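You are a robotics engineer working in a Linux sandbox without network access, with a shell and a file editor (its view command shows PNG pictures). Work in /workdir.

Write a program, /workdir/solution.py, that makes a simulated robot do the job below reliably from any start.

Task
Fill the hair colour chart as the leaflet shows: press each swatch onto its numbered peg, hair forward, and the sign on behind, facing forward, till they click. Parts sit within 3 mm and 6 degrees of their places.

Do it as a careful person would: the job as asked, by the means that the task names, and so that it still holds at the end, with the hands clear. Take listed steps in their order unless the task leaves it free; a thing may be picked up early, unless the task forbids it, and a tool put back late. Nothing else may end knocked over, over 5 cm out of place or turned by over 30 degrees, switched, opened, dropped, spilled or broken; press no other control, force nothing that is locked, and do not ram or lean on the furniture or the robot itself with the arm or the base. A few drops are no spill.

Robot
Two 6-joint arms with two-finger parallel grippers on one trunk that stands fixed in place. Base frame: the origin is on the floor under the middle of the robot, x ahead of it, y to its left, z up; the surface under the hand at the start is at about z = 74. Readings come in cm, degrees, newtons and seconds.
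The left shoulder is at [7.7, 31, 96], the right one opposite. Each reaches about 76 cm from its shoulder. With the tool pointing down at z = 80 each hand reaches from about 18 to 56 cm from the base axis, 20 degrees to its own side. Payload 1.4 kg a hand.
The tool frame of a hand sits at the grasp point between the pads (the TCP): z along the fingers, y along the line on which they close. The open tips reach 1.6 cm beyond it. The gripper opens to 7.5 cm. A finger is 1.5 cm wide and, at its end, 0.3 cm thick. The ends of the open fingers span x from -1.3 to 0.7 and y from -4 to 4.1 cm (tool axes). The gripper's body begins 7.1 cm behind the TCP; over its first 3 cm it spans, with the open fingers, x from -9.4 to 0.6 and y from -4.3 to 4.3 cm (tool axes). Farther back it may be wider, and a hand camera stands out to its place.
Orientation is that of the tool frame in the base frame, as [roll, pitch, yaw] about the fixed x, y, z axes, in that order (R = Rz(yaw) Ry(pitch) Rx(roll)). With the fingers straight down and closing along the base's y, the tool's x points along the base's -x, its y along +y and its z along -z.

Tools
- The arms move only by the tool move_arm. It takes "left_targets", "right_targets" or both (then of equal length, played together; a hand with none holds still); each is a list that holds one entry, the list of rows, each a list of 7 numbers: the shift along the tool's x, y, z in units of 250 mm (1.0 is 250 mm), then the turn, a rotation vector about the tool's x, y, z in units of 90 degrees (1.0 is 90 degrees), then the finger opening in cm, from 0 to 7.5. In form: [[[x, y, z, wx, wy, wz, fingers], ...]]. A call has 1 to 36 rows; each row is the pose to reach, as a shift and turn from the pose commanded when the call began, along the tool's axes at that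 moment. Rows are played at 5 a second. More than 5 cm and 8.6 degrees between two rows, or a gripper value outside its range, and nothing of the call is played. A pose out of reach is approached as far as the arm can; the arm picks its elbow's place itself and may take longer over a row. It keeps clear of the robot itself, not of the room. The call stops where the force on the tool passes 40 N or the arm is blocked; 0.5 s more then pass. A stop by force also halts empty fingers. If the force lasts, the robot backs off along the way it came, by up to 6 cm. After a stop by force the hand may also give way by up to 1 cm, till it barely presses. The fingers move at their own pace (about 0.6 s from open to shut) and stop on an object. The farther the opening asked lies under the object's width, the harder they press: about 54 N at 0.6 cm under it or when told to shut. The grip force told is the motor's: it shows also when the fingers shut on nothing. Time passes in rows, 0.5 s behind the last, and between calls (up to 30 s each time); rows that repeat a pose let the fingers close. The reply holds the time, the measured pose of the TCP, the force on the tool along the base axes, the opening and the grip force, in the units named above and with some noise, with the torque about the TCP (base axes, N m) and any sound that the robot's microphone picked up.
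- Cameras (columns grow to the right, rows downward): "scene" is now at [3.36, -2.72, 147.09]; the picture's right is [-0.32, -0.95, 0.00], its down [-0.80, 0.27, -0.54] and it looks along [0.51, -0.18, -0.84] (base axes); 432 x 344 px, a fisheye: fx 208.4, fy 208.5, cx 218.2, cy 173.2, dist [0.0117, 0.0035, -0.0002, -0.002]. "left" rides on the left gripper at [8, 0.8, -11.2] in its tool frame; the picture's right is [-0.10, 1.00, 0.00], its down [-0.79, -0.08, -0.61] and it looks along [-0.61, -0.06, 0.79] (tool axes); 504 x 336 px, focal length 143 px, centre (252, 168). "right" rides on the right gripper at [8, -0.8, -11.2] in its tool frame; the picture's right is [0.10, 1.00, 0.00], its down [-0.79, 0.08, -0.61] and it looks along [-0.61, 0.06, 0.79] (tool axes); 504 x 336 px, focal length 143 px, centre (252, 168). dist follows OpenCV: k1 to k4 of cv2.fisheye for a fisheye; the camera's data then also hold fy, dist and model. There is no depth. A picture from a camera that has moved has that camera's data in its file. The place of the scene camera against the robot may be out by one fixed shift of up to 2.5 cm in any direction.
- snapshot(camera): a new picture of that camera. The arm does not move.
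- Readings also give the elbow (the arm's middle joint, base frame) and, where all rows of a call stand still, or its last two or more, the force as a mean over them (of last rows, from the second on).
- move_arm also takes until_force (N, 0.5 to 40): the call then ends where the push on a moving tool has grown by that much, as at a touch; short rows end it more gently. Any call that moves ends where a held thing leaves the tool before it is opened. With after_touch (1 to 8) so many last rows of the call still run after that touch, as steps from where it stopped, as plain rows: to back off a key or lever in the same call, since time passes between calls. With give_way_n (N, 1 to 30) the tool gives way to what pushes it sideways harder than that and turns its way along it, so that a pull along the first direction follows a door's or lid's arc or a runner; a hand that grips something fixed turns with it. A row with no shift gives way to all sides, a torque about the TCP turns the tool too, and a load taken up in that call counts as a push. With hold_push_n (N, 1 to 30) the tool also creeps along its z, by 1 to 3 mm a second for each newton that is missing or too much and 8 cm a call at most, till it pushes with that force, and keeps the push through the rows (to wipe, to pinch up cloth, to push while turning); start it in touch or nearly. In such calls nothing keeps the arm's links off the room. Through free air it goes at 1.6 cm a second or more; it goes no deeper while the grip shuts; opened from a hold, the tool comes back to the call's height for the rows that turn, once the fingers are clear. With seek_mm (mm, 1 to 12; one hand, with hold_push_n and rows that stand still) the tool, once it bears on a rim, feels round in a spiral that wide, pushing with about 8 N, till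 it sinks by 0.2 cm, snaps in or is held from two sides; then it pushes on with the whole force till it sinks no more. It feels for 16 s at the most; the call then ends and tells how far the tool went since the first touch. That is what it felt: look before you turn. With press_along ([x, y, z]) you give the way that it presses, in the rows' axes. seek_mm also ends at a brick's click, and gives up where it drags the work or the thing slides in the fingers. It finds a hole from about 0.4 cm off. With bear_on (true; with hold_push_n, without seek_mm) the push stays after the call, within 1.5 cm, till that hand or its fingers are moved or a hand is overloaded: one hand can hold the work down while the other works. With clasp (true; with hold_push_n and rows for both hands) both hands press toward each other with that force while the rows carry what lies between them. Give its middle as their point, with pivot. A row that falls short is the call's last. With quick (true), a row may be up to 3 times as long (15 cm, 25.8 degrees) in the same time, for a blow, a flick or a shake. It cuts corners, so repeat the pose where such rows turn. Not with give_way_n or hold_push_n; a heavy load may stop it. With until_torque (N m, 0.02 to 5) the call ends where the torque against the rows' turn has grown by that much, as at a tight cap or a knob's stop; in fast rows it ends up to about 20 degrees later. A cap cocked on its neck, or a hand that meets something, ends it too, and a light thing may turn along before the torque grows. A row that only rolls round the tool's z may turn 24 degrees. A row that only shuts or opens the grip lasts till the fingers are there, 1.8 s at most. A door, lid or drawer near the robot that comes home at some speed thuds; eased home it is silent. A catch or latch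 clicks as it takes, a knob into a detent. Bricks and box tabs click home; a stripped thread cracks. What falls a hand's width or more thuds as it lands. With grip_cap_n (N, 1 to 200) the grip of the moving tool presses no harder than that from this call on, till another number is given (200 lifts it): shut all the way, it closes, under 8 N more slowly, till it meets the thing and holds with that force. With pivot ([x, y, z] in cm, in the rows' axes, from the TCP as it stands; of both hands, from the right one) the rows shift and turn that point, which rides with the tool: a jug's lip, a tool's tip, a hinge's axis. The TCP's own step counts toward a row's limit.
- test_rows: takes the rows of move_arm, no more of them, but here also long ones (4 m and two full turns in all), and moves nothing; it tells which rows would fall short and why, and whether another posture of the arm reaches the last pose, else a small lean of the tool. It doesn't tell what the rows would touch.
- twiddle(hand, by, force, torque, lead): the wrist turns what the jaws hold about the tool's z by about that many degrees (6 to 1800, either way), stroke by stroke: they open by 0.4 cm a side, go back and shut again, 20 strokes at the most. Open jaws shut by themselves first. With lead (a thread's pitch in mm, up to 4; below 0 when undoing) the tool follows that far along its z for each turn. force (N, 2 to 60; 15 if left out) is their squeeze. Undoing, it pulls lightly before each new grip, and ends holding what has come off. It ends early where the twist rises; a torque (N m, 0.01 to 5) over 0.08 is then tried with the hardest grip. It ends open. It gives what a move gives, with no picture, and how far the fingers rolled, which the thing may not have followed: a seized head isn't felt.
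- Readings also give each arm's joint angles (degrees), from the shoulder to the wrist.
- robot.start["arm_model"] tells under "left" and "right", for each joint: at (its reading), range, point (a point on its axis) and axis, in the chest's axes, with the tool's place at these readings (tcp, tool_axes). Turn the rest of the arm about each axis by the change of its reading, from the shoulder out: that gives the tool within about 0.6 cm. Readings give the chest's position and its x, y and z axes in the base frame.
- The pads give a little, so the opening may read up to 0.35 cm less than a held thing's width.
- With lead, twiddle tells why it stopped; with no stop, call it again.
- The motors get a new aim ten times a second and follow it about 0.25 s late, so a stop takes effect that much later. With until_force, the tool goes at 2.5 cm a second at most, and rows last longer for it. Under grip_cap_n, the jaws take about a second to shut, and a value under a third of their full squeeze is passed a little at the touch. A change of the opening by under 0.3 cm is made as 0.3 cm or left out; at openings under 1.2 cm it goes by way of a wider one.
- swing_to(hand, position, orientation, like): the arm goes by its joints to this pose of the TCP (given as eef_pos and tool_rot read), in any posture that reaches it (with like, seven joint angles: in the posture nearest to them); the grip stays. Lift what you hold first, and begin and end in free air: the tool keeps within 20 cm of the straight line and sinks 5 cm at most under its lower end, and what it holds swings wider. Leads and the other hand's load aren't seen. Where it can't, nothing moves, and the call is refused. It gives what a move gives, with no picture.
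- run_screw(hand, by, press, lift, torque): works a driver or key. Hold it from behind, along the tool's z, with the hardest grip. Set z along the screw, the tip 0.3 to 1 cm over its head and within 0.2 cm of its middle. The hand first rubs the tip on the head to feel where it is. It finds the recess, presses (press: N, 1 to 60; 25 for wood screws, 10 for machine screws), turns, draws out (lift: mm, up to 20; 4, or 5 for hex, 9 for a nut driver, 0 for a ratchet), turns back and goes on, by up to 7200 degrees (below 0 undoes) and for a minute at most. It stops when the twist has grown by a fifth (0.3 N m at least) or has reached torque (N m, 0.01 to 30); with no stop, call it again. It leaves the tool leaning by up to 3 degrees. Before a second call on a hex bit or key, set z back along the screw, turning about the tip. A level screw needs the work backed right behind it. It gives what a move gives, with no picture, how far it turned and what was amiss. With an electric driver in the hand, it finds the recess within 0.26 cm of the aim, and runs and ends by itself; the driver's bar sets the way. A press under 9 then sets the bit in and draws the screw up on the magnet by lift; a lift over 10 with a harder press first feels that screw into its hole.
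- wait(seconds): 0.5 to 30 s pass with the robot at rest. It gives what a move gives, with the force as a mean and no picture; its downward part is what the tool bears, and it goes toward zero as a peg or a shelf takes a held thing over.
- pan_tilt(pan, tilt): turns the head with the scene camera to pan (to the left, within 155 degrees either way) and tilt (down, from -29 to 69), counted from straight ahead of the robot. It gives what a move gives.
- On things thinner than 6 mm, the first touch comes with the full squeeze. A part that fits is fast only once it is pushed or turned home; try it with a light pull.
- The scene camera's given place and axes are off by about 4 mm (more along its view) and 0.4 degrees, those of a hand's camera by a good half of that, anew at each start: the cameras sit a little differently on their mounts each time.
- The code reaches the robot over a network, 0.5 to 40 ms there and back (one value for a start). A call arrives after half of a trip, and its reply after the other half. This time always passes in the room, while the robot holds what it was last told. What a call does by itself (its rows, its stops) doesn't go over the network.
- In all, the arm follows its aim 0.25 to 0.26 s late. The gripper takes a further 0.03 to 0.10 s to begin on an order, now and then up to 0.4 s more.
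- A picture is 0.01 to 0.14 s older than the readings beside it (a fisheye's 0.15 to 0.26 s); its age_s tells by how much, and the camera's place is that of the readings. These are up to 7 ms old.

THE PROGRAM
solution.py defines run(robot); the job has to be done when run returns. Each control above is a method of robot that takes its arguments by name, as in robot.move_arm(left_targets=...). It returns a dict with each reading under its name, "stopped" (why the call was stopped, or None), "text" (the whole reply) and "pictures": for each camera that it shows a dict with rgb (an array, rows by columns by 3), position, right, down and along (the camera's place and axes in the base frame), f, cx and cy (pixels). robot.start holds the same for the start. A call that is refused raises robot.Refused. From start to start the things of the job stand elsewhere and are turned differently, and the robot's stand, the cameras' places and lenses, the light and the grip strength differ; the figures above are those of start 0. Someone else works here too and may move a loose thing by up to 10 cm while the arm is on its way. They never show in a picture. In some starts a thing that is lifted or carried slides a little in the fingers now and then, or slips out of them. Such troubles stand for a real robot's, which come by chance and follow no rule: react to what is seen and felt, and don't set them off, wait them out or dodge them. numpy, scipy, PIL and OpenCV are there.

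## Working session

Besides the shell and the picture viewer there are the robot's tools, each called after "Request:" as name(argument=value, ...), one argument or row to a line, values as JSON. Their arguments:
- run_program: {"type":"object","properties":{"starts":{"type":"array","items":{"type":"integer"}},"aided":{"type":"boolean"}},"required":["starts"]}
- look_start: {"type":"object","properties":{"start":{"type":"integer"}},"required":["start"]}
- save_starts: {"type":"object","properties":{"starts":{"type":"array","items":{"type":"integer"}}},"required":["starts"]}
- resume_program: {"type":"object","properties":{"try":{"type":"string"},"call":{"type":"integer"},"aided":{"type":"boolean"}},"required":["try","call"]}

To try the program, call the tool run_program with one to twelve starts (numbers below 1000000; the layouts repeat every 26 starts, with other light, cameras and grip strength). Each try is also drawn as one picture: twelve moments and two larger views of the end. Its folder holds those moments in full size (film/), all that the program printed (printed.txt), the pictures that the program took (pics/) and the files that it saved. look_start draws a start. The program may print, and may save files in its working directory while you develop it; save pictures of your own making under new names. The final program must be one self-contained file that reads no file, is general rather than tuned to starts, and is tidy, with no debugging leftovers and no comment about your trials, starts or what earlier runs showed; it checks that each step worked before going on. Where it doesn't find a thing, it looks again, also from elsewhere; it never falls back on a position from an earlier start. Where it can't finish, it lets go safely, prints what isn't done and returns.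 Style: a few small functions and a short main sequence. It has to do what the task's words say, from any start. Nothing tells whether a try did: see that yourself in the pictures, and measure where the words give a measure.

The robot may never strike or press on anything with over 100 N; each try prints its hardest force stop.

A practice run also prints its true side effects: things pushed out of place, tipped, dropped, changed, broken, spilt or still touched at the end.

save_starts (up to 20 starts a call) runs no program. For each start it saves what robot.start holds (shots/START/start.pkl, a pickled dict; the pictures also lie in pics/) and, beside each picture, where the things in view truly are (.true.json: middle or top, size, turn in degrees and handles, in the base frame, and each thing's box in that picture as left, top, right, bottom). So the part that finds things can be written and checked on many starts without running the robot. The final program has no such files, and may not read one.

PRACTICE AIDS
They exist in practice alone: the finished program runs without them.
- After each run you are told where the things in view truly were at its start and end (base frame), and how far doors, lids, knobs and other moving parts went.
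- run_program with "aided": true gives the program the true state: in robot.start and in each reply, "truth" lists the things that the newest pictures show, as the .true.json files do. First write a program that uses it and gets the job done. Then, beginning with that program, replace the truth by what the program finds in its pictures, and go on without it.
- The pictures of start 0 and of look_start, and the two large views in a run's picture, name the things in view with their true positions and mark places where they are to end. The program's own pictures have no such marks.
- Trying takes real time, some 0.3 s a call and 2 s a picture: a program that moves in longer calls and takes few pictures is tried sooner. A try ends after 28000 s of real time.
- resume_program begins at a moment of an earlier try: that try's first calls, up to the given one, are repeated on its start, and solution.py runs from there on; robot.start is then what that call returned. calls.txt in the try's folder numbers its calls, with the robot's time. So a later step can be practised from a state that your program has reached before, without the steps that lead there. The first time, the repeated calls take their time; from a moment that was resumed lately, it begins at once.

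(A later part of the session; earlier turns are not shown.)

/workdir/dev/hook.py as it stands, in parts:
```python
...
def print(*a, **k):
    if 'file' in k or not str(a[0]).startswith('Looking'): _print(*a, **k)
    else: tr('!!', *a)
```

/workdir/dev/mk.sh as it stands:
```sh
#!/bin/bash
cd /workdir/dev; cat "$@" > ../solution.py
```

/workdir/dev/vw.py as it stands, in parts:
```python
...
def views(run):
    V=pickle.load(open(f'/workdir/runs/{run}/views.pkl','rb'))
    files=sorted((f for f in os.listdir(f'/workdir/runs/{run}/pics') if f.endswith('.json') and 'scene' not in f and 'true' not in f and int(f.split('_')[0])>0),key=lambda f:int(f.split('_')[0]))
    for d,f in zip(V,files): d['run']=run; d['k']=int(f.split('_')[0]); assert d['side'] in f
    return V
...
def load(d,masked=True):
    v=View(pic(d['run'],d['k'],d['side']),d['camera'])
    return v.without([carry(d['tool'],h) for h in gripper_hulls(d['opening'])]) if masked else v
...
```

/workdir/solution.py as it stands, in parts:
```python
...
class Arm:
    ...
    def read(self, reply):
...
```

```bash
cd /workdir/dev; cat p8_main.py; cat hook.py; cat ex11.py ex9.py; cat sm.py
```

```text
# ---------------------------------------------------------------- the job

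def look_over(robot, arms, table, needed=()):
    """Park the arms and map the table, from further head positions if something is missing."""
    park(arms, table)
    wanted = [name for name in PLACES if name not in table.filled + [arm.load for arm in arms]]
    for pan, tilt in HEAD_VIEWS:
        robot.pan_tilt(pan=pan, tilt=tilt)
        robot.wait(seconds=0.5)
        with contextlib.suppress(Setback):
            table.survey(robot.snapshot(camera="scene")["pictures"]["scene"], wanted)
            if all(name in table.parts for name in needed if name in wanted):
                return
    raise Setback(f"the head camera does not find {', '.join(needed) or 'the board'}")


def back_off(arms, table):
    """After a setback: open a hand that holds nothing loose, and lift it clear."""
    for arm in arms:
        with contextlib.suppress(Setback):
            if arm.load and arm.clicks:
                leave_seated(arm, table)
            if not holds(arm):
                arm.load = None
            if not arm.parked:
                arm.set_grip(0 if arm.load else max(arm.opening + 1, 3))
                arm.rise(5)


def persist(robot, arms, table, step, tries):
    """Run a step until it reports that it is done, looking the table over after each setback."""
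    for _ in range(tries):
        try:
            if table.stale:
                look_over(robot, arms, table)
            if step():
                return True
        except (Setback, robot.Refused) as setback:
            print(f"Looking again: {setback}")
            back_off(arms, table)
            table.stale = True
    return False


def get_ready(robot, arms, table):
    """Calibrate both arms; it only counts if the board stayed put meanwhile."""
    board = table.board
    for arm in arms:
        calibrate(arm, table)
        park([arm], table)
    look_over(robot, arms, table)
    return gap(board, table.board)[0] < 0.6


def fetch(robot, arms, table, name):
    if name not in table.parts:
        look_over(robot, arms, table, [name])
    shift = board_shift(arms, table, [part for part in PLACES if part not in table.filled])
    if shift.any() and table.pulls < 3:
        table.pulls += 1
        pull_board(arms, table, shift)
    else:
        posture = table.postures[name]
        if posture == STRANDED or name == SIGN and posture != UPRIGHT:
            arm, grip = rescue_grasp(arms, table, name)
        else:
            arm, grip = Route(arms, table, name, posture).first_grasp(table.parts[name])
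        park([other for other in arms if other is not arm], table)
        if pick(arm, table, name, grip):
            arm.rise(3.5)


def deliver(arm, arms, table):
    if arm.load == SIGN and arm.posture != UPRIGHT:
        return hand_over(arm, table, *Route(arms, table, SIGN).meeting(arm))
    route = Route(arms, table, arm.load, arm.posture)
    spot = route.next_spot(arm, must_rest=not arm.trusted)
    if spot is not None:
        set_down(arm, table, spot)
    elif arm.posture in TOPPLING:
        topple(arm, table, route.toppling_spot(arm))
    else:
        seat(arm, table)
        if arm.clicks:
            leave_seated(arm, table)


def advance(robot, arms, table, name):
    """Bring a part one move nearer to its place; tells whether it now sits there."""
    if name not in table.filled:
        holder = next((arm for arm in arms if arm.load), None)
        deliver(holder, arms, table) if holder else fetch(robot, arms, table, name)
    return name in table.filled


def tidy_up(arms, table):
    """Set down what is still held, put the board back and take the hands away."""
    for arm in arms:
        if arm.load:
            arm.trusted = False
            deliver(arm, arms, table)
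    astray = gap(table.board, table.home)[0] > 4.3
    push_board_back(arms, table) if astray else park(arms, table)
    return not astray


def run(robot):
    arms, table = [Arm(robot, side) for side in SIDES], Table()
    if persist(robot, arms, table, lambda: get_ready(robot, arms, table), 4):
        for name in PLACES:
            if not persist(robot, arms, table, lambda: advance(robot, arms, table, name), 30):
                break
    persist(robot, arms, table, lambda: tidy_up(arms, table), 5)
    missing = [name for name in PLACES if name not in table.filled]
    print(f"Not done: {', '.join(missing)}" if missing else "The chart is complete.")


# ---- dev only
import pickle, time, traceback, os, sys
np.set_printoptions(precision=2, suppress=True, linewidth=190)
LOG = []; VIEWS = []; RB = [None]; TR = open('trace.txt', 'w', buffering=1)
def tr(*a): print(RB[0].n, *a, file=TR)
class Logged:
    def __init__(s, robot): s.robot = robot; s.start = robot.start; s.Refused = robot.Refused; s.truth = robot.start.get('truth'); s.n = 0
    def __getattr__(s, name):
        def call(**kw):
            r = getattr(s.robot, name)(**kw); s.n += 1
            if r.get('truth'): s.truth = list({**{t['name']: t for t in s.truth or []}, **{t['name']: t for t in r['truth']}}.values())
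            LOG.append((name, kw, {k: v for k, v in r.items() if k not in ('pictures', 'truth')}))
            if r.get('heard') or r.get('stopped'): tr('   HEARD', r.get('heard'), r.get('stopped'))
            return r
        return call
def thing(robot, name):
    return [t for t in robot.truth if name in t['name']][0]
def true_of(robot, name):
    t = thing(robot, name); T = at(*t['centre'], t['yaw'])
    return T @ (at(0, 0, .3) if name == 'board' else at(0, 0, -3.4) if name == 'sign' else at(0, 2.82, -.9))
def truly(name, rel=None):
    R = RB[0]
    try: T = true_of(R, name); B = true_of(R, 'board') @ at(*PLACES[name]) if rel else np.eye(4); return f"true{to_vector(inv(B) @ T)[[3, 4, 5, 2]]} tilt {thing(R, name)['tilt']}"
    except Exception: return ''
_look = Arm.look
def look(self, masked=True):
    v = _look(self, masked); f = sys._getframe(1); fn = f.f_code.co_name
    if fn == 'wrapped': fn = '?'
    VIEWS.append(dict(n=RB[0].n, side=self.side, camera=v.camera, tool=self.tool, opening=self.opening, load=self.load, held=self.held, by=fn, name=f.f_locals.get('name'), truth=RB[0].truth, q=self.q, trusted=self.trusted,
                      board=TB[0].board if TB else None, parts=dict(TB[0].parts) if TB else {}, filled=list(TB[0].filled) if TB else []))
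    return v
Arm.look = look
TB = []; _ti = Table.__init__
def ti(self): _ti(self); TB.append(self)
Table.__init__ = ti
FITS = []; _fit = View.fit
def fit(self, *a, **k): f = _fit(self, *a, **k); FITS.append(f); return f
View.fit = fit
def last(): return f'share {FITS[-1].share:.2f}/{FITS[-1].count}'
def wrap(name, before=None, after=None):
    f = globals().get(name)
    def wrapped(*a, **k):
        s = before(*a, **k) if before else None
        try: r = f(*a, **k)
        except Setback as e:
            if not hasattr(e, 'seen'): e.seen = 1; tr('  SETBACK in', name, e, last() if FITS else '')
            raise
        if after: after(r, s, *a, **k)
        return r
    if f: globals()[name] = wrapped
def rel(arm, place): return to_vector(inv(place) @ arm.tool @ arm.held)
wrap('calibrate', None, lambda r, s, arm, t: tr('calib', arm.side, arm.error))
wrap('look_over', None, lambda r, s, robot, arms, t, *a: tr('survey', t.board[:2, 3], round(yaw_of(t.board)), 'missing', [n for n in PLACES if n not in t.parts and n not in t.filled], 'tilted', [(x['name'][:6], x['centre'], x['tilt']) for x in robot.truth or [] if x.get('tilt', 0) > 4], 'off',
     [n for n in t.parts if robot.truth and any(n in x['name'] for x in robot.truth) and not np.less(gap(inv(t.board) @ t.parts[n], inv(true_of(robot, 'board')) @ true_of(robot, n)), (1.2, 15)).all()]))
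wrap('pick', lambda arm, t, n, g: tr('PICK', n, arm.side, tuple(map(int, g))), lambda r, s, arm, t, n, g: tr(' held', arm.opening, to_vector(grasp(n, g._replace(lean=0, skew=0))[0] @ arm.held)) if arm.load else tr(' not taken'))
wrap('find_part', lambda arm, t, n: t.parts[n], lambda r, s, arm, t, n: tr(' part', [f'{x.share:.2f}/{x.count}' for x in FITS[-3:]], to_vector(inv(s) @ t.parts[n])[2:], 'POSTURE%d' % t.postures[n] if t.postures[n] else '', truly(n) if t.postures[n] else ''))
wrap('check_part', None, lambda r, s, arm, n, T, p: tr(' part2', last(), to_vector(inv(T) @ r)[2:]))
wrap('see_load', lambda arm, *a, **k: arm.held, lambda r, s, arm, *a, **k: tr(' load', last(), to_vector(inv(s) @ arm.held), arm.opening, '' if arm.trusted else 'SLID'))
wrap('see_place', None, lambda r, s, arm, *a, **k: tr(' place', last(), rel(arm, r), truly(arm.load, 1)))
wrap('drop_onto_peg', lambda *a: RB[0].n, lambda r, s, arm, place, *a: tr(' DROP', r, 'calls', RB[0].n - s, rel(arm, place)))
wrap('press', lambda *a: RB[0].n, lambda r, s, arm, place, *a: tr(' PRESS', arm.clicks, 'calls', RB[0].n - s, rel(arm, place)))
wrap('topple', lambda arm, t, T: tr('ROLL', arm.load, arm.posture, T[:3, 3], round(yaw_of(T)), arm.joints_for(T @ TOPPLING[arm.posture] @ inv(arm.held)).round()))
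wrap('hand_over', lambda arm, t, T, other, g: tr('ROLL handover', T[:3, 3], round(yaw_of(T)), arm.joints_for(T @ inv(arm.held)).round(), other.joints_for(T @ grasp(SIGN, g)[0]).round()))
wrap('seat', lambda arm, t: tr('SEAT', arm.load))
wrap('set_down', lambda arm, t, spot: tr('STAGE', arm.load, spot[:2, 3], round(yaw_of(spot))))
for _n in ('pull_board', 'push_board_back'): wrap(_n, lambda arms, t, *a: tr('BOARD pulled', (t.board - t.home)[:2, 3].round(1), round(yaw_of(inv(t.home) @ t.board)), *a))
_mt = cv2.matchTemplate
def mt(*a):
    r = _mt(*a); tr('  match', round(float(r[12:17].max()), 2), 'best', round(float(r.max()), 2), int(r.argmax()) - 14); return r
cv2.matchTemplate = mt
wrap('advance'); wrap('get_ready')
_run = run
def run(robot):
    RB[0] = Logged(robot)
    try: _run(RB[0])
    finally: pickle.dump(LOG, open('log.pkl', 'wb')); pickle.dump(VIEWS, open('views.pkl', 'wb'))
_print = print
def print(*a, **k):
    if 'file' in k or not str(a[0]).startswith('Looking'): _print(*a, **k)
    else: tr('!!', *a)
def run(robot):
    arms, table = [Arm(robot, side) for side in SIDES], Table()
    persist(robot, arms, table, lambda: get_ready(robot, arms, table), 4)
    for name in SWATCHES:
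        SAB.add(name)
        persist(robot, arms, table, lambda: advance(robot, arms, table, name), 12)
    look_over(robot, arms, table)
SAB = set(); _seat = seat; RNG = np.random.default_rng(int(time.time()) if 'time' in globals() else None)
def seat(arm, table):
    if arm.load in SAB:
        SAB.discard(arm.load)
        for _ in range(200):
            T = at(*RNG.uniform((-9, -9, 3.5, -40), (9, 9, 7, 40)))
            T = table.place(arm.load) @ T @ inv(arm.held)
            if joint_margin(arm.joints_for(T)) > 3 and (np.abs(carry(inv(table.board), T[:3, 3])[:2]) < (16, 12)).all(): break
        travel(arm, table, T); arm.set_grip(4.5); tr('SABOTAGE', arm.load, carry(inv(table.board), T[:3, 3]))
        raise Setback('dropped')
    _seat(arm, table)
def run(robot):
    arms, table = [Arm(robot, side) for side in SIDES], Table()
    persist(robot, arms, table, lambda: get_ready(robot, arms, table), 4)
    if robot.start['truth'] and thing(robot, 'sign')['tilt'] > 50:
        for name in ('chestnut', 'ink blue', SIGN):
            persist(robot, arms, table, lambda: advance(robot, arms, table, name), 10)
    else:
        for i, name in enumerate(('black', 'slate grey', 'golden', 'teal')):
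            SAB[name] = (UPSIDE_DOWN, UPSIDE_DOWN, ON_SIDE, ON_SIDE)[i]
            persist(robot, arms, table, lambda: advance(robot, arms, table, name), 20)
    look_over(robot, arms, table)
SAB = {}; _find_part = find_part; _topple = topple
def find_part(view, table, name):
    _find_part(view, table, name)
    if name in SAB: table.postures[name] = UPSIDE_DOWN if SAB[name] == UPSIDE_DOWN else 3
TOPPLING[3] = TOPPLING[ON_SIDE]
def topple(arm, table, spot):
    SAB.pop(arm.load, None); _topple(arm, table, spot)
import sys,glob,re,collections
for f in sorted(glob.glob(f'/workdir/runs/{sys.argv[1]}_*/trace.txt')):
    L=open(f).read().split('\n'); c=collections.OrderedDict()
    for a in L:
        if '!!' in a: c.setdefault(a.split('again: ')[1][:60].replace('the ',''),[]).append(a.split()[0])
        if 'SLID' in a: c.setdefault('SLID',[]).append(a.split()[0])
        if 'DROP False' in a: c.setdefault('nodrop',[]).append(a.split()[0])
        if 'PRESS 0' in a: c.setdefault('noclick',[]).append(a.split()[0])
        if 'not taken' in a: c.setdefault('nottaken',[]).append(a.split()[0])
        if 'HEARD' in a and 'snap None' not in a and 'left the tool' not in a: c.setdefault(a.split('HEARD')[1][:70],[]).append(a.split()[0])
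    print(f.split('/')[3],'picks',sum('PICK' in a for a in L),'|',*[f"{k}:{','.join(v[:4])}{'..x%d'%len(v) if len(v)>4 else ''};" for k,v in c.items()],*[a for a in L if 'pulled' in a])
```

```bash
cd /workdir/dev; ./mk.sh p[1-8]_*.py ex11.py hook.py; python -c "import ast;ast.parse(open('/workdir/solution.py').read())"; wc -l ../solution.py
```

```text
1600 ../solution.py
```

Request:
run_program(
  starts=[18,19],
  aided=true,
)

```text
start 18: the program ran to its end; ended at 3508 s after 1933 calls; force stops 1, the hardest at 40 N; side effects: swatch green is still touched; picture: runs/028_start18/film.png
truly, at the start (base frame, cm): colour chart board middle [41.8, -10.9, 75.1], turned -175.0 degrees; rose pink hair swatch middle [39.0, 6.0, 74.9], turned -74.0 degrees; copper hair swatch middle [44.5, 15.7, 74.9], turned -63.0 degrees; teal hair swatch middle [37.4, 27.2, 74.9], turned -87.0 degrees; platinum hair swatch middle [59.6, 8.4, 74.9], turned 115.0 degrees; cherry red hair swatch middle [59.3, 15.5, 74.9], turned -82.0 degrees; black hair swatch middle [54.7, 24.7, 74.9], turned -164.0 degrees; moss green hair swatch middle [44.5, -31.6, 74.9], turned -72.0 degrees; golden hair swatch middle [46.7, -37.6, 74.9], turned -99.0 degrees; violet hair swatch middle [48.1, -48.6, 74.9], turned 22.0 degrees; chestnut hair swatch middle [60.0, -32.3, 74.9], turned 102.0 degrees; ink blue hair swatch middle [60.5, -39.1, 74.9], turned -83.0 degrees; slate grey hair swatch middle [68.5, -45.8, 74.9], turned 93.0 degrees; hair colour sign middle [70.1, -23.7, 77.4], turned -86.0 degrees
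truly, at the end (base frame, cm): colour chart board middle [41.8, -10.9, 75.1], turned -175.0 degrees; rose pink hair swatch middle [41.5, -5.8, 76.3], turned 173.0 degrees; copper hair swatch middle [36.8, -16.3, 76.3], turned 180.0 degrees; teal hair swatch middle [32.3, 6.8, 74.9], turned 180.0 degrees; platinum hair swatch middle [37.2, -12.0, 77.0], turned 176.0 degrees; cherry red hair swatch middle [53.4, -3.5, 76.3], turned -175.0 degrees; black hair swatch middle [36.2, -39.0, 74.9], turned -149.0 degrees; moss green hair swatch middle [25.8, -49.2, 95.6], turned 46.0 degrees; golden hair swatch middle [39.6, -14.0, 76.3], turned -176.0 degrees; violet hair swatch middle [35.2, -4.9, 76.3], turned -110.0 degrees; chestnut hair swatch middle [49.3, -13.3, 76.3], turned -174.0 degrees; ink blue hair swatch middle [38.5, 6.4, 74.9], turned -180.0 degrees; slate grey hair swatch middle [27.6, -6.9, 76.3], turned 173.0 degrees; hair colour sign middle [70.1, -23.7, 77.4], turned -86.0 degrees

start 19: the program ran to its end; ended at 3133 s after 1713 calls; force stops 3, the hardest at 40 N; side effects: none; picture: runs/028_start19/film.png
truly, at the start (base frame, cm): colour chart board middle [39.1, -1.0, 75.1], turned 172.0 degrees; rose pink hair swatch middle [43.7, 20.9, 74.9], turned -37.0 degrees; copper hair swatch middle [46.7, 27.9, 74.9], turned -90.0 degrees; teal hair swatch middle [36.0, 29.0, 74.9], turned -79.0 degrees; platinum hair swatch middle [52.8, 20.0, 74.9], turned -106.0 degrees; cherry red hair swatch middle [56.5, 26.2, 74.9], turned -88.0 degrees; black hair swatch middle [47.7, 34.9, 74.9], turned 138.0 degrees; moss green hair swatch middle [45.5, -20.3, 74.9], turned -112.0 degrees; golden hair swatch middle [34.0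, -22.2, 74.9], turned -75.0 degrees; violet hair swatch middle [48.6, -35.5, 74.9], turned 177.0 degrees; chestnut hair swatch middle [56.6, -21.6, 74.9], turned -103.0 degrees; ink blue hair swatch middle [64.2, -29.9, 74.9], turned 85.0 degrees; slate grey hair swatch middle [57.9, -36.8, 74.9], turned -75.0 degrees; hair colour sign middle [70.5, -17.9, 77.4], turned -121.0 degrees
truly, at the end (base frame, cm): colour chart board middle [39.1, -1.1, 75.1], turned 172.0 degrees; rose pink hair swatch middle [47.4, 4.2, 76.3], turned 171.0 degrees; copper hair swatch middle [39.8, -0.3, 76.3], turned -175.0 degrees; teal hair swatch middle [32.8, 6.4, 76.3], turned 172.0 degrees; platinum hair swatch middle [31.5, -2.9, 76.3], turned 171.0 degrees; cherry red hair swatch middle [53.4, 2.2, 76.3], turned -104.0 degrees; black hair swatch middle [44.4, -5.9, 76.3], turned 79.0 degrees; moss green hair swatch middle [27.9, 7.1, 76.3], turned 173.0 degrees; golden hair swatch middle [36.2, -3.6, 76.3], turned 172.0 degrees; violet hair swatch middle [35.8, 4.7, 76.3], turned 174.0 degrees; chestnut hair swatch middle [56.0, -19.4, 74.9], turned 30.0 degrees; ink blue hair swatch middle [38.2, -19.5, 74.9], turned 29.0 degrees; slate grey hair swatch middle [26.5, -2.2, 76.3], turned 173.0 degrees; hair colour sign middle [70.5, -17.9, 77.4], turned -121.0 degrees
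```

```bash
cd /workdir/runs/028_start18; grep -E "PICK|ROLL|part |survey|!!|SABOT|STAGE|PRESS|held|HEARD None" trace.txt | cut -c1-230 | head -120
```

```text
7 survey [ 42.2  -11.49] -176 missing [] tilted [] off ['slate grey']
81 survey [ 42.2  -11.49] -176 missing [] tilted [] off ['slate grey']
81 PICK black left (0, 0, 15, 0, 0, 0)
85  part ['1.00/30', '0.96/23', '0.90/27'] [ 0.71 -0.22  0.02 -0.08]  
93  held 2.53 [ 0.11 -0.   -0.    0.    0.04  0.19]
94 STAGE black [33.  9.] -30
102 PICK black right (0, 0, 5, 0, 0, 0)
106  part ['0.93/28', '0.96/23', '0.97/29'] [-0.2  -0.21 -0.07  0.17]  
114  held 2.5 [ 0.24  0.   -0.   -0.    0.19  0.13]
117 SABOTAGE black [-11.22   1.67   7.24]
117 !! Looking again: dropped
124 survey [ 42.2  -11.49] -176 missing [] tilted [] off ['slate grey']
124 PICK black right (-2, 0, 5, 0, 0, 0)
127  part ['1.00/30', '0.36/217', '0.83/499'] [-16.     1.15  -1.28   0.  ] POSTURE3 true[  52.9  -12.7   75.4 -157. ] tilt 0
131 !! Looking again: the fingers missed the black
138 survey [ 42.2  -11.49] -176 missing [] tilted [] off ['black', 'slate grey']
138 PICK black right (-2, 180, 5, 0, 0, 0)
142  part ['0.83/499', '0.37/224', '0.81/489'] [-0. -0.  0.  0.] POSTURE3 true[  52.04  -13.57   75.4  -169.  ] tilt 0
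146 !! Looking again: the fingers missed the black
153 survey [ 42.2  -11.49] -176 missing [] tilted [] off ['slate grey', 'black']
153 PICK black right (-2, 180, 5, 0, 0, 0)
157  part ['0.81/489', '0.37/224', '0.82/491'] [ 9.   -1.27 -0.43  0.  ] POSTURE3 true[ 50.46 -13.49  75.4  171.  ] tilt 0
161 !! Looking again: the fingers missed the black
168 survey [ 42.2  -11.49] -176 missing [] tilted [] off ['slate grey', 'black']
168 PICK black right (-2, 180, 15, 0, 0, 0)
171  part ['0.82/491', '0.38/228', '0.82/494'] [ 2.   -0.28  1.02  0.  ] POSTURE3 true[ 50.88 -13.6   75.4  163.  ] tilt 0
178  held 1.79 [ 0.09  0.   -0.    0.28 -0.12  0.42]
179 STAGE black [ 33. -30.] 0
190 survey [ 42.2  -11.49] -176 missing [] tilted [('black ', [32.2, -33.4, 75.4], 90)] off ['black', 'slate grey']
190 PICK black right (0, 0, 5, 0, 0, 0)
193  part ['0.60/18', '0.92/22', '0.63/19'] [ 5.78 -0.4   0.18  0.08] POSTURE1 true[ 29.41 -33.01  74.5   82.  ] tilt 90
193 PICK black right (0, 0, -25, 0, 0, 0)
196  part ['0.63/19', '1.00/24', '0.67/20'] [ 0.04 -0.07 -0.07  0.16] POSTURE1 true[ 29.41 -33.01  74.5   82.  ] tilt 90
204  held 1.73 [-0.03  0.   -0.   -0.    0.04  0.07]
205 ROLL black 1 [ 39. -42.  74.] -150 [-44.  27. 135.   6. -68. -50.]
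209 PICK chestnut right (0, 180, 15, 0, 0, 0)
212  part ['1.00/30', '0.75/18', '0.70/21'] [-7.39 -0.27  0.12  0.31]  
220  held 2.53 [-0.26 -0.    0.    0.   -0.15  0.23]
223 SABOTAGE chestnut [-7.73  3.97  6.08]
223 !! Looking again: dropped
230 survey [ 42.19 -11.49] -176 missing [] tilted [] off ['slate grey']
230 PICK chestnut right (-2, 180, 5, 0, 0, 0)
233  part ['0.97/29', '0.36/219', '0.81/487'] [-2.   -0.21  0.31  0.  ] POSTURE3 true[ 48.66 -14.07  75.4  169.  ] tilt 0
239  held 2.14 [-0.18 -0.   -0.   -0.11 -0.04  0.3 ]
240 STAGE chestnut [ 27. -36.] 0
251 survey [ 42.2  -11.49] -176 missing [] tilted [] off ['slate grey']
251 PICK chestnut right (0, 180, 5, 0, 0, 0)
254  part ['1.00/30', '0.88/21', '0.70/21'] [ 0.47  0.17 -0.18  0.17]  
262  held 2.56 [-0.26  0.    0.   -0.   -0.07  0.05]
277  PRESS 1 calls 5 [ 0.23 -0.04 -0.02  0.03  0.07  0.13]
281 PICK copper left (0, 0, 5, 0, 0, 0)
284  part ['1.00/30', '0.96/23', '1.00/30'] [ 4.33 -0.2  -0.26 -0.02]  
292  held 2.53 [ 0.23  0.   -0.   -0.    0.12  0.02]
293 STAGE copper [33.  3.] -90
300 PICK copper right (0, 0, 5, 0, 0, 0)
303  part ['1.00/30', '0.83/20', '1.00/30'] [-0.01 -0.12 -0.16  0.2 ]  
311  held 2.53 [ 0.21  0.   -0.   -0.    0.06  0.12]
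314 SABOTAGE copper [4.08 5.75 7.58]
314 !! Looking again: dropped
321 survey [ 42.2  -11.49] -176 missing [] tilted [] off ['copper', 'slate grey']
321 PICK copper right (-2, 180, 5, 0, 0, 0)
324  part ['1.00/30', '0.97/29', '0.82/461'] [0.   0.09 0.66 0.  ] POSTURE3 true[  37.75  -18.08   75.4  -156.  ] tilt 0
328    HEARD None stopped in row 2 (right hand): the force on the tool passed its limit at 40 N (the readings are from after the stop); the commanded pose is now the measured one
328 !! Looking again: the right arm was stopped: stopped in row 2 (right hand): the force on the tool passed its limit at 40 N (the readings are from after the stop); the commanded pose is now the measured one
335 survey [ 42.2  -11.49] -176 missing [] tilted [] off ['slate grey']
335 PICK copper right (-2, 180, 5, 0, 0, 0)
338  part ['0.97/29', '0.82/461', '0.82/462'] [ 3.   -1.06 -0.36  0.  ] POSTURE3 true[  37.09  -18.16   75.4  -168.  ] tilt 0
342 !! Looking again: the fingers missed the copper
349 survey [ 42.2  -11.49] -176 missing [] tilted [] off ['copper', 'slate grey']
349 PICK copper right (-2, 180, 5, 0, 0, 0)
352  part ['0.82/461', '0.82/462', '0.83/465'] [-2.    0.17  0.02  0.  ] POSTURE3 true[  37.19  -18.08   75.4  -170.  ] tilt 0
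356 !! Looking again: the fingers missed the copper
363 survey [ 42.19 -11.49] -176 missing [] tilted [] off ['slate grey']
363 PICK copper right (-2, 180, 5, 0, 0, 0)
366  part ['0.82/462', '0.83/465', '0.83/467'] [ 2.   -1.23  0.31  0.  ] POSTURE3 true[ 36.51 -18.5   75.4  174.  ] tilt 0
370 !! Looking again: the fingers missed the copper
377 survey [ 42.19 -11.49] -176 missing [] tilted [] off ['copper', 'slate grey']
377 PICK copper right (-2, 180, 5, 0, 0, 0)
380  part ['0.83/465', '0.83/467', '0.83/465'] [ 9.   -1.19 -0.21  0.  ] POSTURE3 true[ 37.01 -18.59  75.4  172.  ] tilt 0
384 !! Looking again: the fingers missed the copper
391 survey [ 42.19 -11.49] -176 missing [] tilted [] off ['slate grey']
391 PICK copper right (-3, 180, 15, 0, 0, 0)
394  part ['0.83/467', '0.83/465', '0.82/462'] [ 3.   -0.94  0.23  0.  ] POSTURE3 true[ 37.32 -18.71  75.4  164.  ] tilt 0
398 !! Looking again: the fingers missed the copper
405 survey [ 42.19 -11.49] -176 missing [] tilted [] off ['copper', 'slate grey']
405 PICK copper right (-4, 180, 5, 0, 0, 0)
408  part ['0.83/465', '0.82/462', '0.83/466'] [ 3.   -0.88  0.41  0.  ] POSTURE3 true[ 37.22 -18.71  75.4  164.  ] tilt 0
413 !! Looking again: the fingers missed the copper
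420 survey [ 42.19 -11.49] -176 missing [] tilted [] off ['slate grey']
420 PICK copper right (-4, 180, 30, 0, 0, 0)
423  part ['0.82/462', '0.83/466', '0.83/466'] [ 7.   -0.53 -0.4   0.  ] POSTURE3 true[ 36.56 -18.53  75.4  154.  ] tilt 0
429 !! Looking again: the fingers missed the copper
436 survey [ 42.19 -11.49] -176 missing [] tilted [] off ['slate grey']
436 PICK golden right (0, 0, 5, 0, 0, 0)
439  part ['1.00/30', '0.75/18', '1.00/30'] [1.69 0.04 0.01 0.22]  
447  held 2.53 [ 0.3   0.   -0.   -0.    0.15  0.12]
450 SABOTAGE golden [ 8.49 11.06  6.91]
450 !! Looking again: dropped
457 survey [ 42.19 -11.49] -176 missing [] tilted [] off ['slate grey']
457 PICK golden right (-2, 0, 5, 0, 0, 0)
460  part ['1.00/30', '1.00/30', '0.82/463'] [-2.    0.23  0.03  0.  ] POSTURE3 true[  34.42  -23.49   75.4  -152.  ] tilt 0
464 !! Looking again: the fingers missed the golden
471 survey [ 42.19 -11.49] -176 missing [] tilted [] off ['copper', 'slate grey']
471 PICK golden right (-2, 0, 5, 0, 0, 0)
474  part ['1.00/30', '0.82/463', '0.82/463'] [ 3.    0.74 -0.12  0.  ] POSTURE3 true[  33.98  -23.84   75.4  -146.  ] tilt 0
478 !! Looking again: the fingers missed the golden
485 survey [ 42.19 -11.49] -176 missing [] tilted [] off ['copper', 'slate grey']
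485 PICK golden right (-2, 0, 5, 0, 0, 0)
488  part ['0.82/463', '0.82/463', '0.82/462'] [ 9.   -0.52  0.42  0.  ] POSTURE3 true[  34.59  -23.7    75.4  -138.  ] tilt 0
492 !! Looking again: the fingers missed the golden
499 survey [ 42.19 -11.49] -176 missing [] tilted [('golden', [32.0, -23.8, 76.1], 23)] off ['golden', 'copper', 'slate grey']
499 PICK golden right (0, 0, -15, 0, 0, 0)
502  part ['1.00/30', '0.96/23', '0.93/28'] [-4.73  0.01 -0.29 -0.04]  
510  held 2.59 [ 0.04 -0.    0.    0.    0.12  0.09]
528  PRESS 0 calls 8 [ 0.16 -0.41  0.27  0.22  0.11 -0.24]
541  PRESS 0 calls 8 [ 0.45 -0.6   0.06  0.31  0.14 -0.23]
554  PRESS 0 calls 8 [ 0.44 -0.64  0.23  0.35  0.18 -0.22]
567  PRESS 0 calls 8 [ 0.83 -0.67  0.08  0.29  0.02 -0.26]
568 STAGE golden [ 36. -27.] 0
574 PICK golden right (0, 180, 15, 0, 0, 0)
```

```bash
cd /workdir/dev; cat lg.py; python lg.py 028_start18 124 132; python lg.py 028_start18 168 179;  python lg.py 028_start18 335 343; python lg.py 028_start18 321 329
```

```text
import pickle,sys,numpy as np
np.set_printoptions(precision=1, suppress=True, linewidth=190)
L=pickle.load(open(f'/workdir/runs/{sys.argv[1]}/log.pkl','rb'))
for i in range(int(sys.argv[2])-1,int(sys.argv[3])):
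    n,kw,r=L[i]
    if n!='move_arm': print(i+1,n); continue
    k=list(kw)[0]; s=k.split('_')[0]; rows=np.array(kw[k][0]); f=lambda v:' '.join(f'{x:.1f}' for x in v)
    print(i+1,s[0],len(rows),f(rows[-1,:6]*[25,25,25,90,90,90]),'| q',f(np.delete(r[s+'_joint angles'],2)),'| p',f(r[s+'_eef_pos']),'| F',f(r[s+'_force']),r[s+'_width'],r.get('heard') or '',(r['stopped'] or '')[17:])
124 snapshot
125 r 27 6.0 45.7 12.7 2.1 -3.7 26.0 | q 19.2 57.7 48.6 73.7 93.2 89.5 | p 51.5 -10.4 84.8 | F -2.5 -2.6 -1.4 4.42  
126 r 1 -0.1 -0.0 -0.4 -0.4 0.1 -0.1 | q 19.2 57.6 48.6 73.7 93.1 89.4 | p 51.6 -10.4 84.8 | F 1.8 1.2 -0.8 4.42  
127 snapshot
128 r 4 1.8 -0.2 3.1 1.0 0.3 16.0 | q 20.9 56.0 60.0 65.6 92.9 106.8 | p 50.7 -9.4 81.2 | F -0.3 -0.5 -1.2 4.42  
129 r 1 -0.2 -0.4 2.2 1.5 -1.1 -0.1 | q 20.9 56.8 60.4 64.8 93.1 107.1 | p 50.7 -9.4 80.3 | F -3.2 -1.6 1.4 4.42  
130 r 2 0.3 -0.0 2.8 0.1 0.4 -0.1 | q 20.9 59.1 62.7 60.1 93.0 107.1 | p 50.7 -9.4 77.5 | F -0.4 0.0 1.4 4.42  
131 r 4 -0.2 0.4 -0.9 -0.9 0.1 0.1 | q 20.7 58.2 62.6 60.1 92.9 107.1 | p 51.1 -9.3 78.3 | F -1.2 -0.7 1.6 0.0  
132 r 4 -0.0 0.4 -0.7 -1.0 0.4 0.2 | q 20.6 58.2 62.7 59.9 92.9 107.1 | p 51.2 -9.4 78.3 | F -0.1 -0.1 -0.1 3.01  
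168 snapshot
169 r 28 5.9 44.9 13.0 -13.9 -9.6 -100.8 | q 22.4 49.5 63.5 54.4 80.4 -33.1 | p 50.8 -11.1 84.7 | F -4.4 -1.5 -0.9 4.42  
170 r 1 0.4 -0.1 -0.5 0.3 0.4 0.8 | q 22.3 49.5 63.6 54.4 80.4 -33.1 | p 50.8 -11.2 84.7 | F 0.0 -0.4 -1.3 4.42  
171 snapshot
172 r 3 2.4 -0.2 4.0 -1.5 0.5 -2.0 | q 21.6 50.4 70.5 47.4 79.7 -36.0 | p 50.3 -12.0 80.9 | F 0.8 1.9 0.7 4.42  
173 r 1 0.2 0.0 0.7 -0.0 0.0 -0.0 | q 21.6 51.2 71.0 46.4 79.7 -36.0 | p 50.3 -12.0 80.2 | F -0.2 -0.6 1.4 4.42  
174 r 2 0.8 -0.1 2.7 0.0 0.0 0.2 | q 21.2 52.4 72.5 42.0 79.9 -36.2 | p 51.1 -12.1 78.7 | F 0.2 -1.5 3.8 4.42  
175 r 1 -0.0 0.7 0.6 -0.7 0.3 -0.1 | q 21.6 53.5 74.1 40.0 79.9 -36.0 | p 50.5 -12.0 77.1 | F 0.3 -1.4 4.7 4.38  
176 r 4 -0.5 -0.9 -1.0 1.9 -0.8 -0.1 | q 21.5 53.4 74.1 40.1 79.7 -36.1 | p 50.5 -12.0 77.1 | F -0.9 0.4 -0.4 1.79  
177 r 1 0.0 -0.0 -0.1 -0.1 -0.1 0.0 | q 21.5 53.4 74.1 40.1 79.7 -36.1 | p 50.5 -12.1 77.1 | F -1.1 0.0 -0.2 1.79  
178 snapshot
179 r 3 -1.5 -0.1 -4.2 0.6 -0.8 -0.2 | q 21.5 50.1 72.0 45.5 79.7 -36.0 | p 50.4 -12.1 80.6 | F -0.4 -0.6 -0.2 1.76  
335 snapshot
336 r 34 12.8 30.9 12.6 -7.2 -0.4 -142.8 | q 28.8 21.4 110.2 47.0 83.6 -69.6 | p 36.0 -16.1 84.4 | F -1.0 -0.6 0.7 4.42  
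337 r 1 0.2 -0.0 -0.4 0.3 0.0 0.7 | q 28.7 21.3 110.2 47.0 83.7 -69.6 | p 36.0 -16.1 84.4 | F -0.7 -0.3 0.1 4.42  
338 snapshot
339 r 3 -0.1 -0.6 4.2 -1.2 0.0 -3.8 | q 29.1 26.8 111.5 40.6 83.4 -72.7 | p 36.6 -15.5 80.8 | F -0.7 -0.1 1.5 4.42  
340 r 1 0.1 -0.7 0.0 1.1 0.2 0.5 | q 29.1 27.7 111.4 40.0 83.6 -72.5 | p 36.8 -15.5 80.4 | F -0.5 -0.1 0.5 4.42  
341 r 2 0.3 0.7 3.1 -1.1 -0.2 -0.5 | q 29.2 31.4 113.3 34.4 83.5 -72.6 | p 36.6 -15.5 77.6 | F -0.5 0.0 1.5 4.42  
342 r 4 0.0 -0.2 -0.5 0.6 0.1 0.4 | q 29.2 30.3 113.1 34.9 83.9 -72.4 | p 37.0 -15.5 78.3 | F -0.6 -0.6 1.8 0.0  
343 r 4 -0.0 -0.3 -0.8 1.0 0.2 0.2 | q 29.2 30.6 113.1 35.0 84.1 -72.4 | p 36.9 -15.6 78.1 | F 1.5 0.2 -0.5 3.01  
321 snapshot
322 r 34 13.8 31.3 12.7 -7.7 -0.2 -143.5 | q 29.7 22.1 109.3 47.1 83.6 -68.8 | p 36.0 -15.4 84.3 | F -0.8 -0.4 0.4 4.42  
323 r 1 0.2 -0.0 -0.3 0.2 0.0 0.7 | q 29.6 22.1 109.3 47.1 83.7 -68.7 | p 36.1 -15.5 84.4 | F 0.2 0.9 -0.2 4.42  
324 snapshot
325 r 3 1.3 0.3 3.9 -0.8 0.1 -0.0 | q 28.7 25.3 114.0 39.2 83.6 -69.4 | p 35.9 -16.2 80.8 | F 0.0 1.3 1.1 4.42  
326 r 1 -0.6 -0.5 0.1 0.8 -0.3 -0.8 | q 29.1 26.1 113.9 39.1 83.6 -69.8 | p 35.8 -16.0 80.4 | F -2.0 -1.5 -0.2 4.42  
327 r 2 0.7 0.6 3.1 -0.9 0.4 0.8 | q 29.0 30.0 115.7 33.2 83.6 -69.7 | p 35.9 -16.1 77.6 | F 0.0 0.6 0.5 4.42  
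328 r 4 -0.0 -0.3 -0.5 0.5 -0.1 -0.1 | q 28.9 29.3 115.5 32.8 84.5 -69.8 | p 36.5 -16.1 78.1 | F -2.1 -0.8 0.5 0.8  (right hand): the force on the tool passed its limit at 40 N (the readings are from after the stop); the commanded pose is now the measured one
329 r 4 0.0 0.0 0.0 -0.0 -0.0 0.0 | q 28.9 29.3 115.5 32.8 84.6 -69.8 | p 36.5 -16.0 78.1 | F -0.8 -0.8 0.4 3.01  
```

```bash
cd /workdir/runs; for r in 027_start18 027_start19 028_start18 028_start19; do echo $r; grep -A2 -E "SABOT" $r/trace.txt | grep -E "SABOT|survey" | sed -E 's/survey \[[^]]*\] -?[0-9]+//; s/off .*//' | paste - - | cut -c1-200; done
```

```text
027_start18
117 SABOTAGE black [-4.2   4.44  8.79]	166 SABOTAGE chestnut [-9.31  4.55  6.93]
314 SABOTAGE copper [ 2.75 -0.53  8.01]	401 SABOTAGE golden [-0.67  8.94  6.42]
451 SABOTAGE platinum [ 5.94 10.28  6.03]	576 SABOTAGE slate grey [15.25  0.97  7.98]
652 SABOTAGE cherry red [-5.82 -0.82  6.03]	756 SABOTAGE rose pink [ 1.37 -0.83  7.08]
830 SABOTAGE violet [2.26 2.54 5.76]	996 SABOTAGE ink blue [ 1.49 -5.87  8.02]
1087 SABOTAGE teal [ 6.67 -8.1   6.78]	1142 SABOTAGE moss green [ 8.23 -0.27  7.74]
027_start19
118 SABOTAGE black [-10.19   4.09   7.14]	206 SABOTAGE chestnut [-10.49   5.07   6.01]
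336 SABOTAGE copper [ 0.79 -2.85  6.53]	415 SABOTAGE golden [ 0.2  11.83  7.61]
501 SABOTAGE platinum [10.08 -1.48  8.53]	645 SABOTAGE slate grey [9.51 8.41 6.44]
722 SABOTAGE cherry red [-4.67 -4.99  6.49]	983 SABOTAGE violet [-3.12  2.76  6.21]
1169 SABOTAGE ink blue [-6.15 -1.21  7.3 ]	1311 SABOTAGE teal [-0.41 -4.25  6.41]
1411 SABOTAGE moss green [10.89  0.54  8.4 ]	
028_start18
117 SABOTAGE black [-11.22   1.67   7.24]	223 SABOTAGE chestnut [-7.73  3.97  6.08]
314 SABOTAGE copper [4.08 5.75 7.58]	450 SABOTAGE golden [ 8.49 11.06  6.91]
639 SABOTAGE platinum [5.5  4.03 7.35]	770 SABOTAGE slate grey [15.03 -2.36  5.63]
977 SABOTAGE cherry red [-8.05 -1.49  6.91]	1083 SABOTAGE rose pink [-0.47 -3.37  7.57]
1245 SABOTAGE violet [ 3.56 -6.14  8.78]	1428 SABOTAGE ink blue [ 6.76 -8.8   5.61]
1612 SABOTAGE teal [  1.84 -10.25   7.35]	1839 SABOTAGE moss green [ 5.32 -1.49  6.98]
028_start19
119 SABOTAGE black [-7.93  3.85  6.89]	276 SABOTAGE chestnut [-7.7   4.46  5.67]
423 SABOTAGE copper [ 0.96 -1.63  7.58]	610 SABOTAGE golden [-5.99 11.15  6.84]
730 SABOTAGE platinum [-0.47  0.05  7.18]	828 SABOTAGE slate grey [13.73  3.93  8.53]
959 SABOTAGE cherry red [-12.21  -5.52   6.79]	1128 SABOTAGE rose pink [-8.34 -9.25  7.57]
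1209 SABOTAGE violet [ 3.72 -0.42  5.31]	1376 SABOTAGE ink blue [-0.39  4.45  6.76]
1669 SABOTAGE moss green [  8.88 -10.34   6.44]	
```

```bash
cd /workdir/dev; cat t19.py; cat > t20.py <<'E'
# true poses of on-board loose swatches at the first hand-camera look after each drop
import sys,pickle,glob,numpy as np
np.set_printoptions(precision=1,suppress=True,linewidth=200)
for r in ('027_start18','027_start19','028_start18','028_start19'):
    V=pickle.load(open(f'/workdir/runs/{r}/views.pkl','rb'))
    sab=[(int(l.split()[0]),l.split('SABOTAGE ')[1].split(' [')[0]) for l in open(f'/workdir/runs/{r}/trace.txt') if 'SABOT' in l]
    out=[]
    for n,name in sab:
        v=next((v for v in V if v['n']>n+5),None)
        if v is None: continue
        t=[t for t in v['truth'] if name in t['name']][0]
        out.append(f"{t['centre'][2]:.1f}/{t.get('tilt',0)}")
    print(r,*out)
E
python t20.py
```

```text
"""stranded swatches: head survey then hand colour search, against truth"""
from vw import *
import glob
for f in sorted(glob.glob('/workdir/runs/027_*/views.pkl')):
    run=f.split('/')[3]; seen=set()
    for d in views(run):
        if d['by']=='pick' and not d['load'] and d['tool'][2,3]-d['parts'][d['name']][2,3]>7.3:
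            n=d['name']; t=tthing(d,n); key=(n,tuple(np.round(t['centre'])))
            if t['centre'][2]<75.3 or key in seen: continue
            seen.add(key); tb=Table(); tb.board=d['board']; tb.parts=dict(d['parts']); tb.filled=d['filled']; tb.postures[n]=STRANDED
            view=load(d); T=tb.parts[n]; near=copy.copy(view); near.hidden = view.hidden | 1 - view.covered([carry(T, corners((0, 0, 0), (22, 22, 0)))], 15)
            T,score=Colours(near,tb).refine(n,T,((3, 30, 6), (0.5, 6, 3)))
            W=tpose(d,'board')@inv(tb.board); mid=lambda T:carry(T,(HAIR_SWEEP[n]*2.7,-3.6,0))
            truth=tpose(d,n); e=carry(inv(truth),mid(W@T))-(HAIR_SWEEP[n]*2.7,-3.6,0)
            print(run[4:],d['n'],n,f'score {score:.2f} err',e[:2].round(1),'yaw',round((yaw_of(W@T)-t['yaw']+180)%360-180),'tilt',t['tilt'],t['centre'][2])
027_start18 76.3/0 76.3/0 75.9/170 76.3/0 75.9/170 74.5/170 76.3/0 76.3/0 76.8/25 76.3/0 76.3/0 74.9/0
027_start19 76.3/0 76.7/20 76.3/0 75.3/94 76.3/0 76.3/0 76.3/0 76.9/13 78.1/0 76.3/0 76.8/8
028_start18 76.3/0 76.3/0 76.3/0 76.3/0 76.9/10 76.3/0 75.9/170 76.3/0 76.3/0 75.8/17 76.6/4 76.6/159
028_start19 76.3/0 76.7/17 76.3/0 77.0/27 77.1/30 76.3/0 76.3/0 76.3/0 76.3/0 78.1/0 74.9/0
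```

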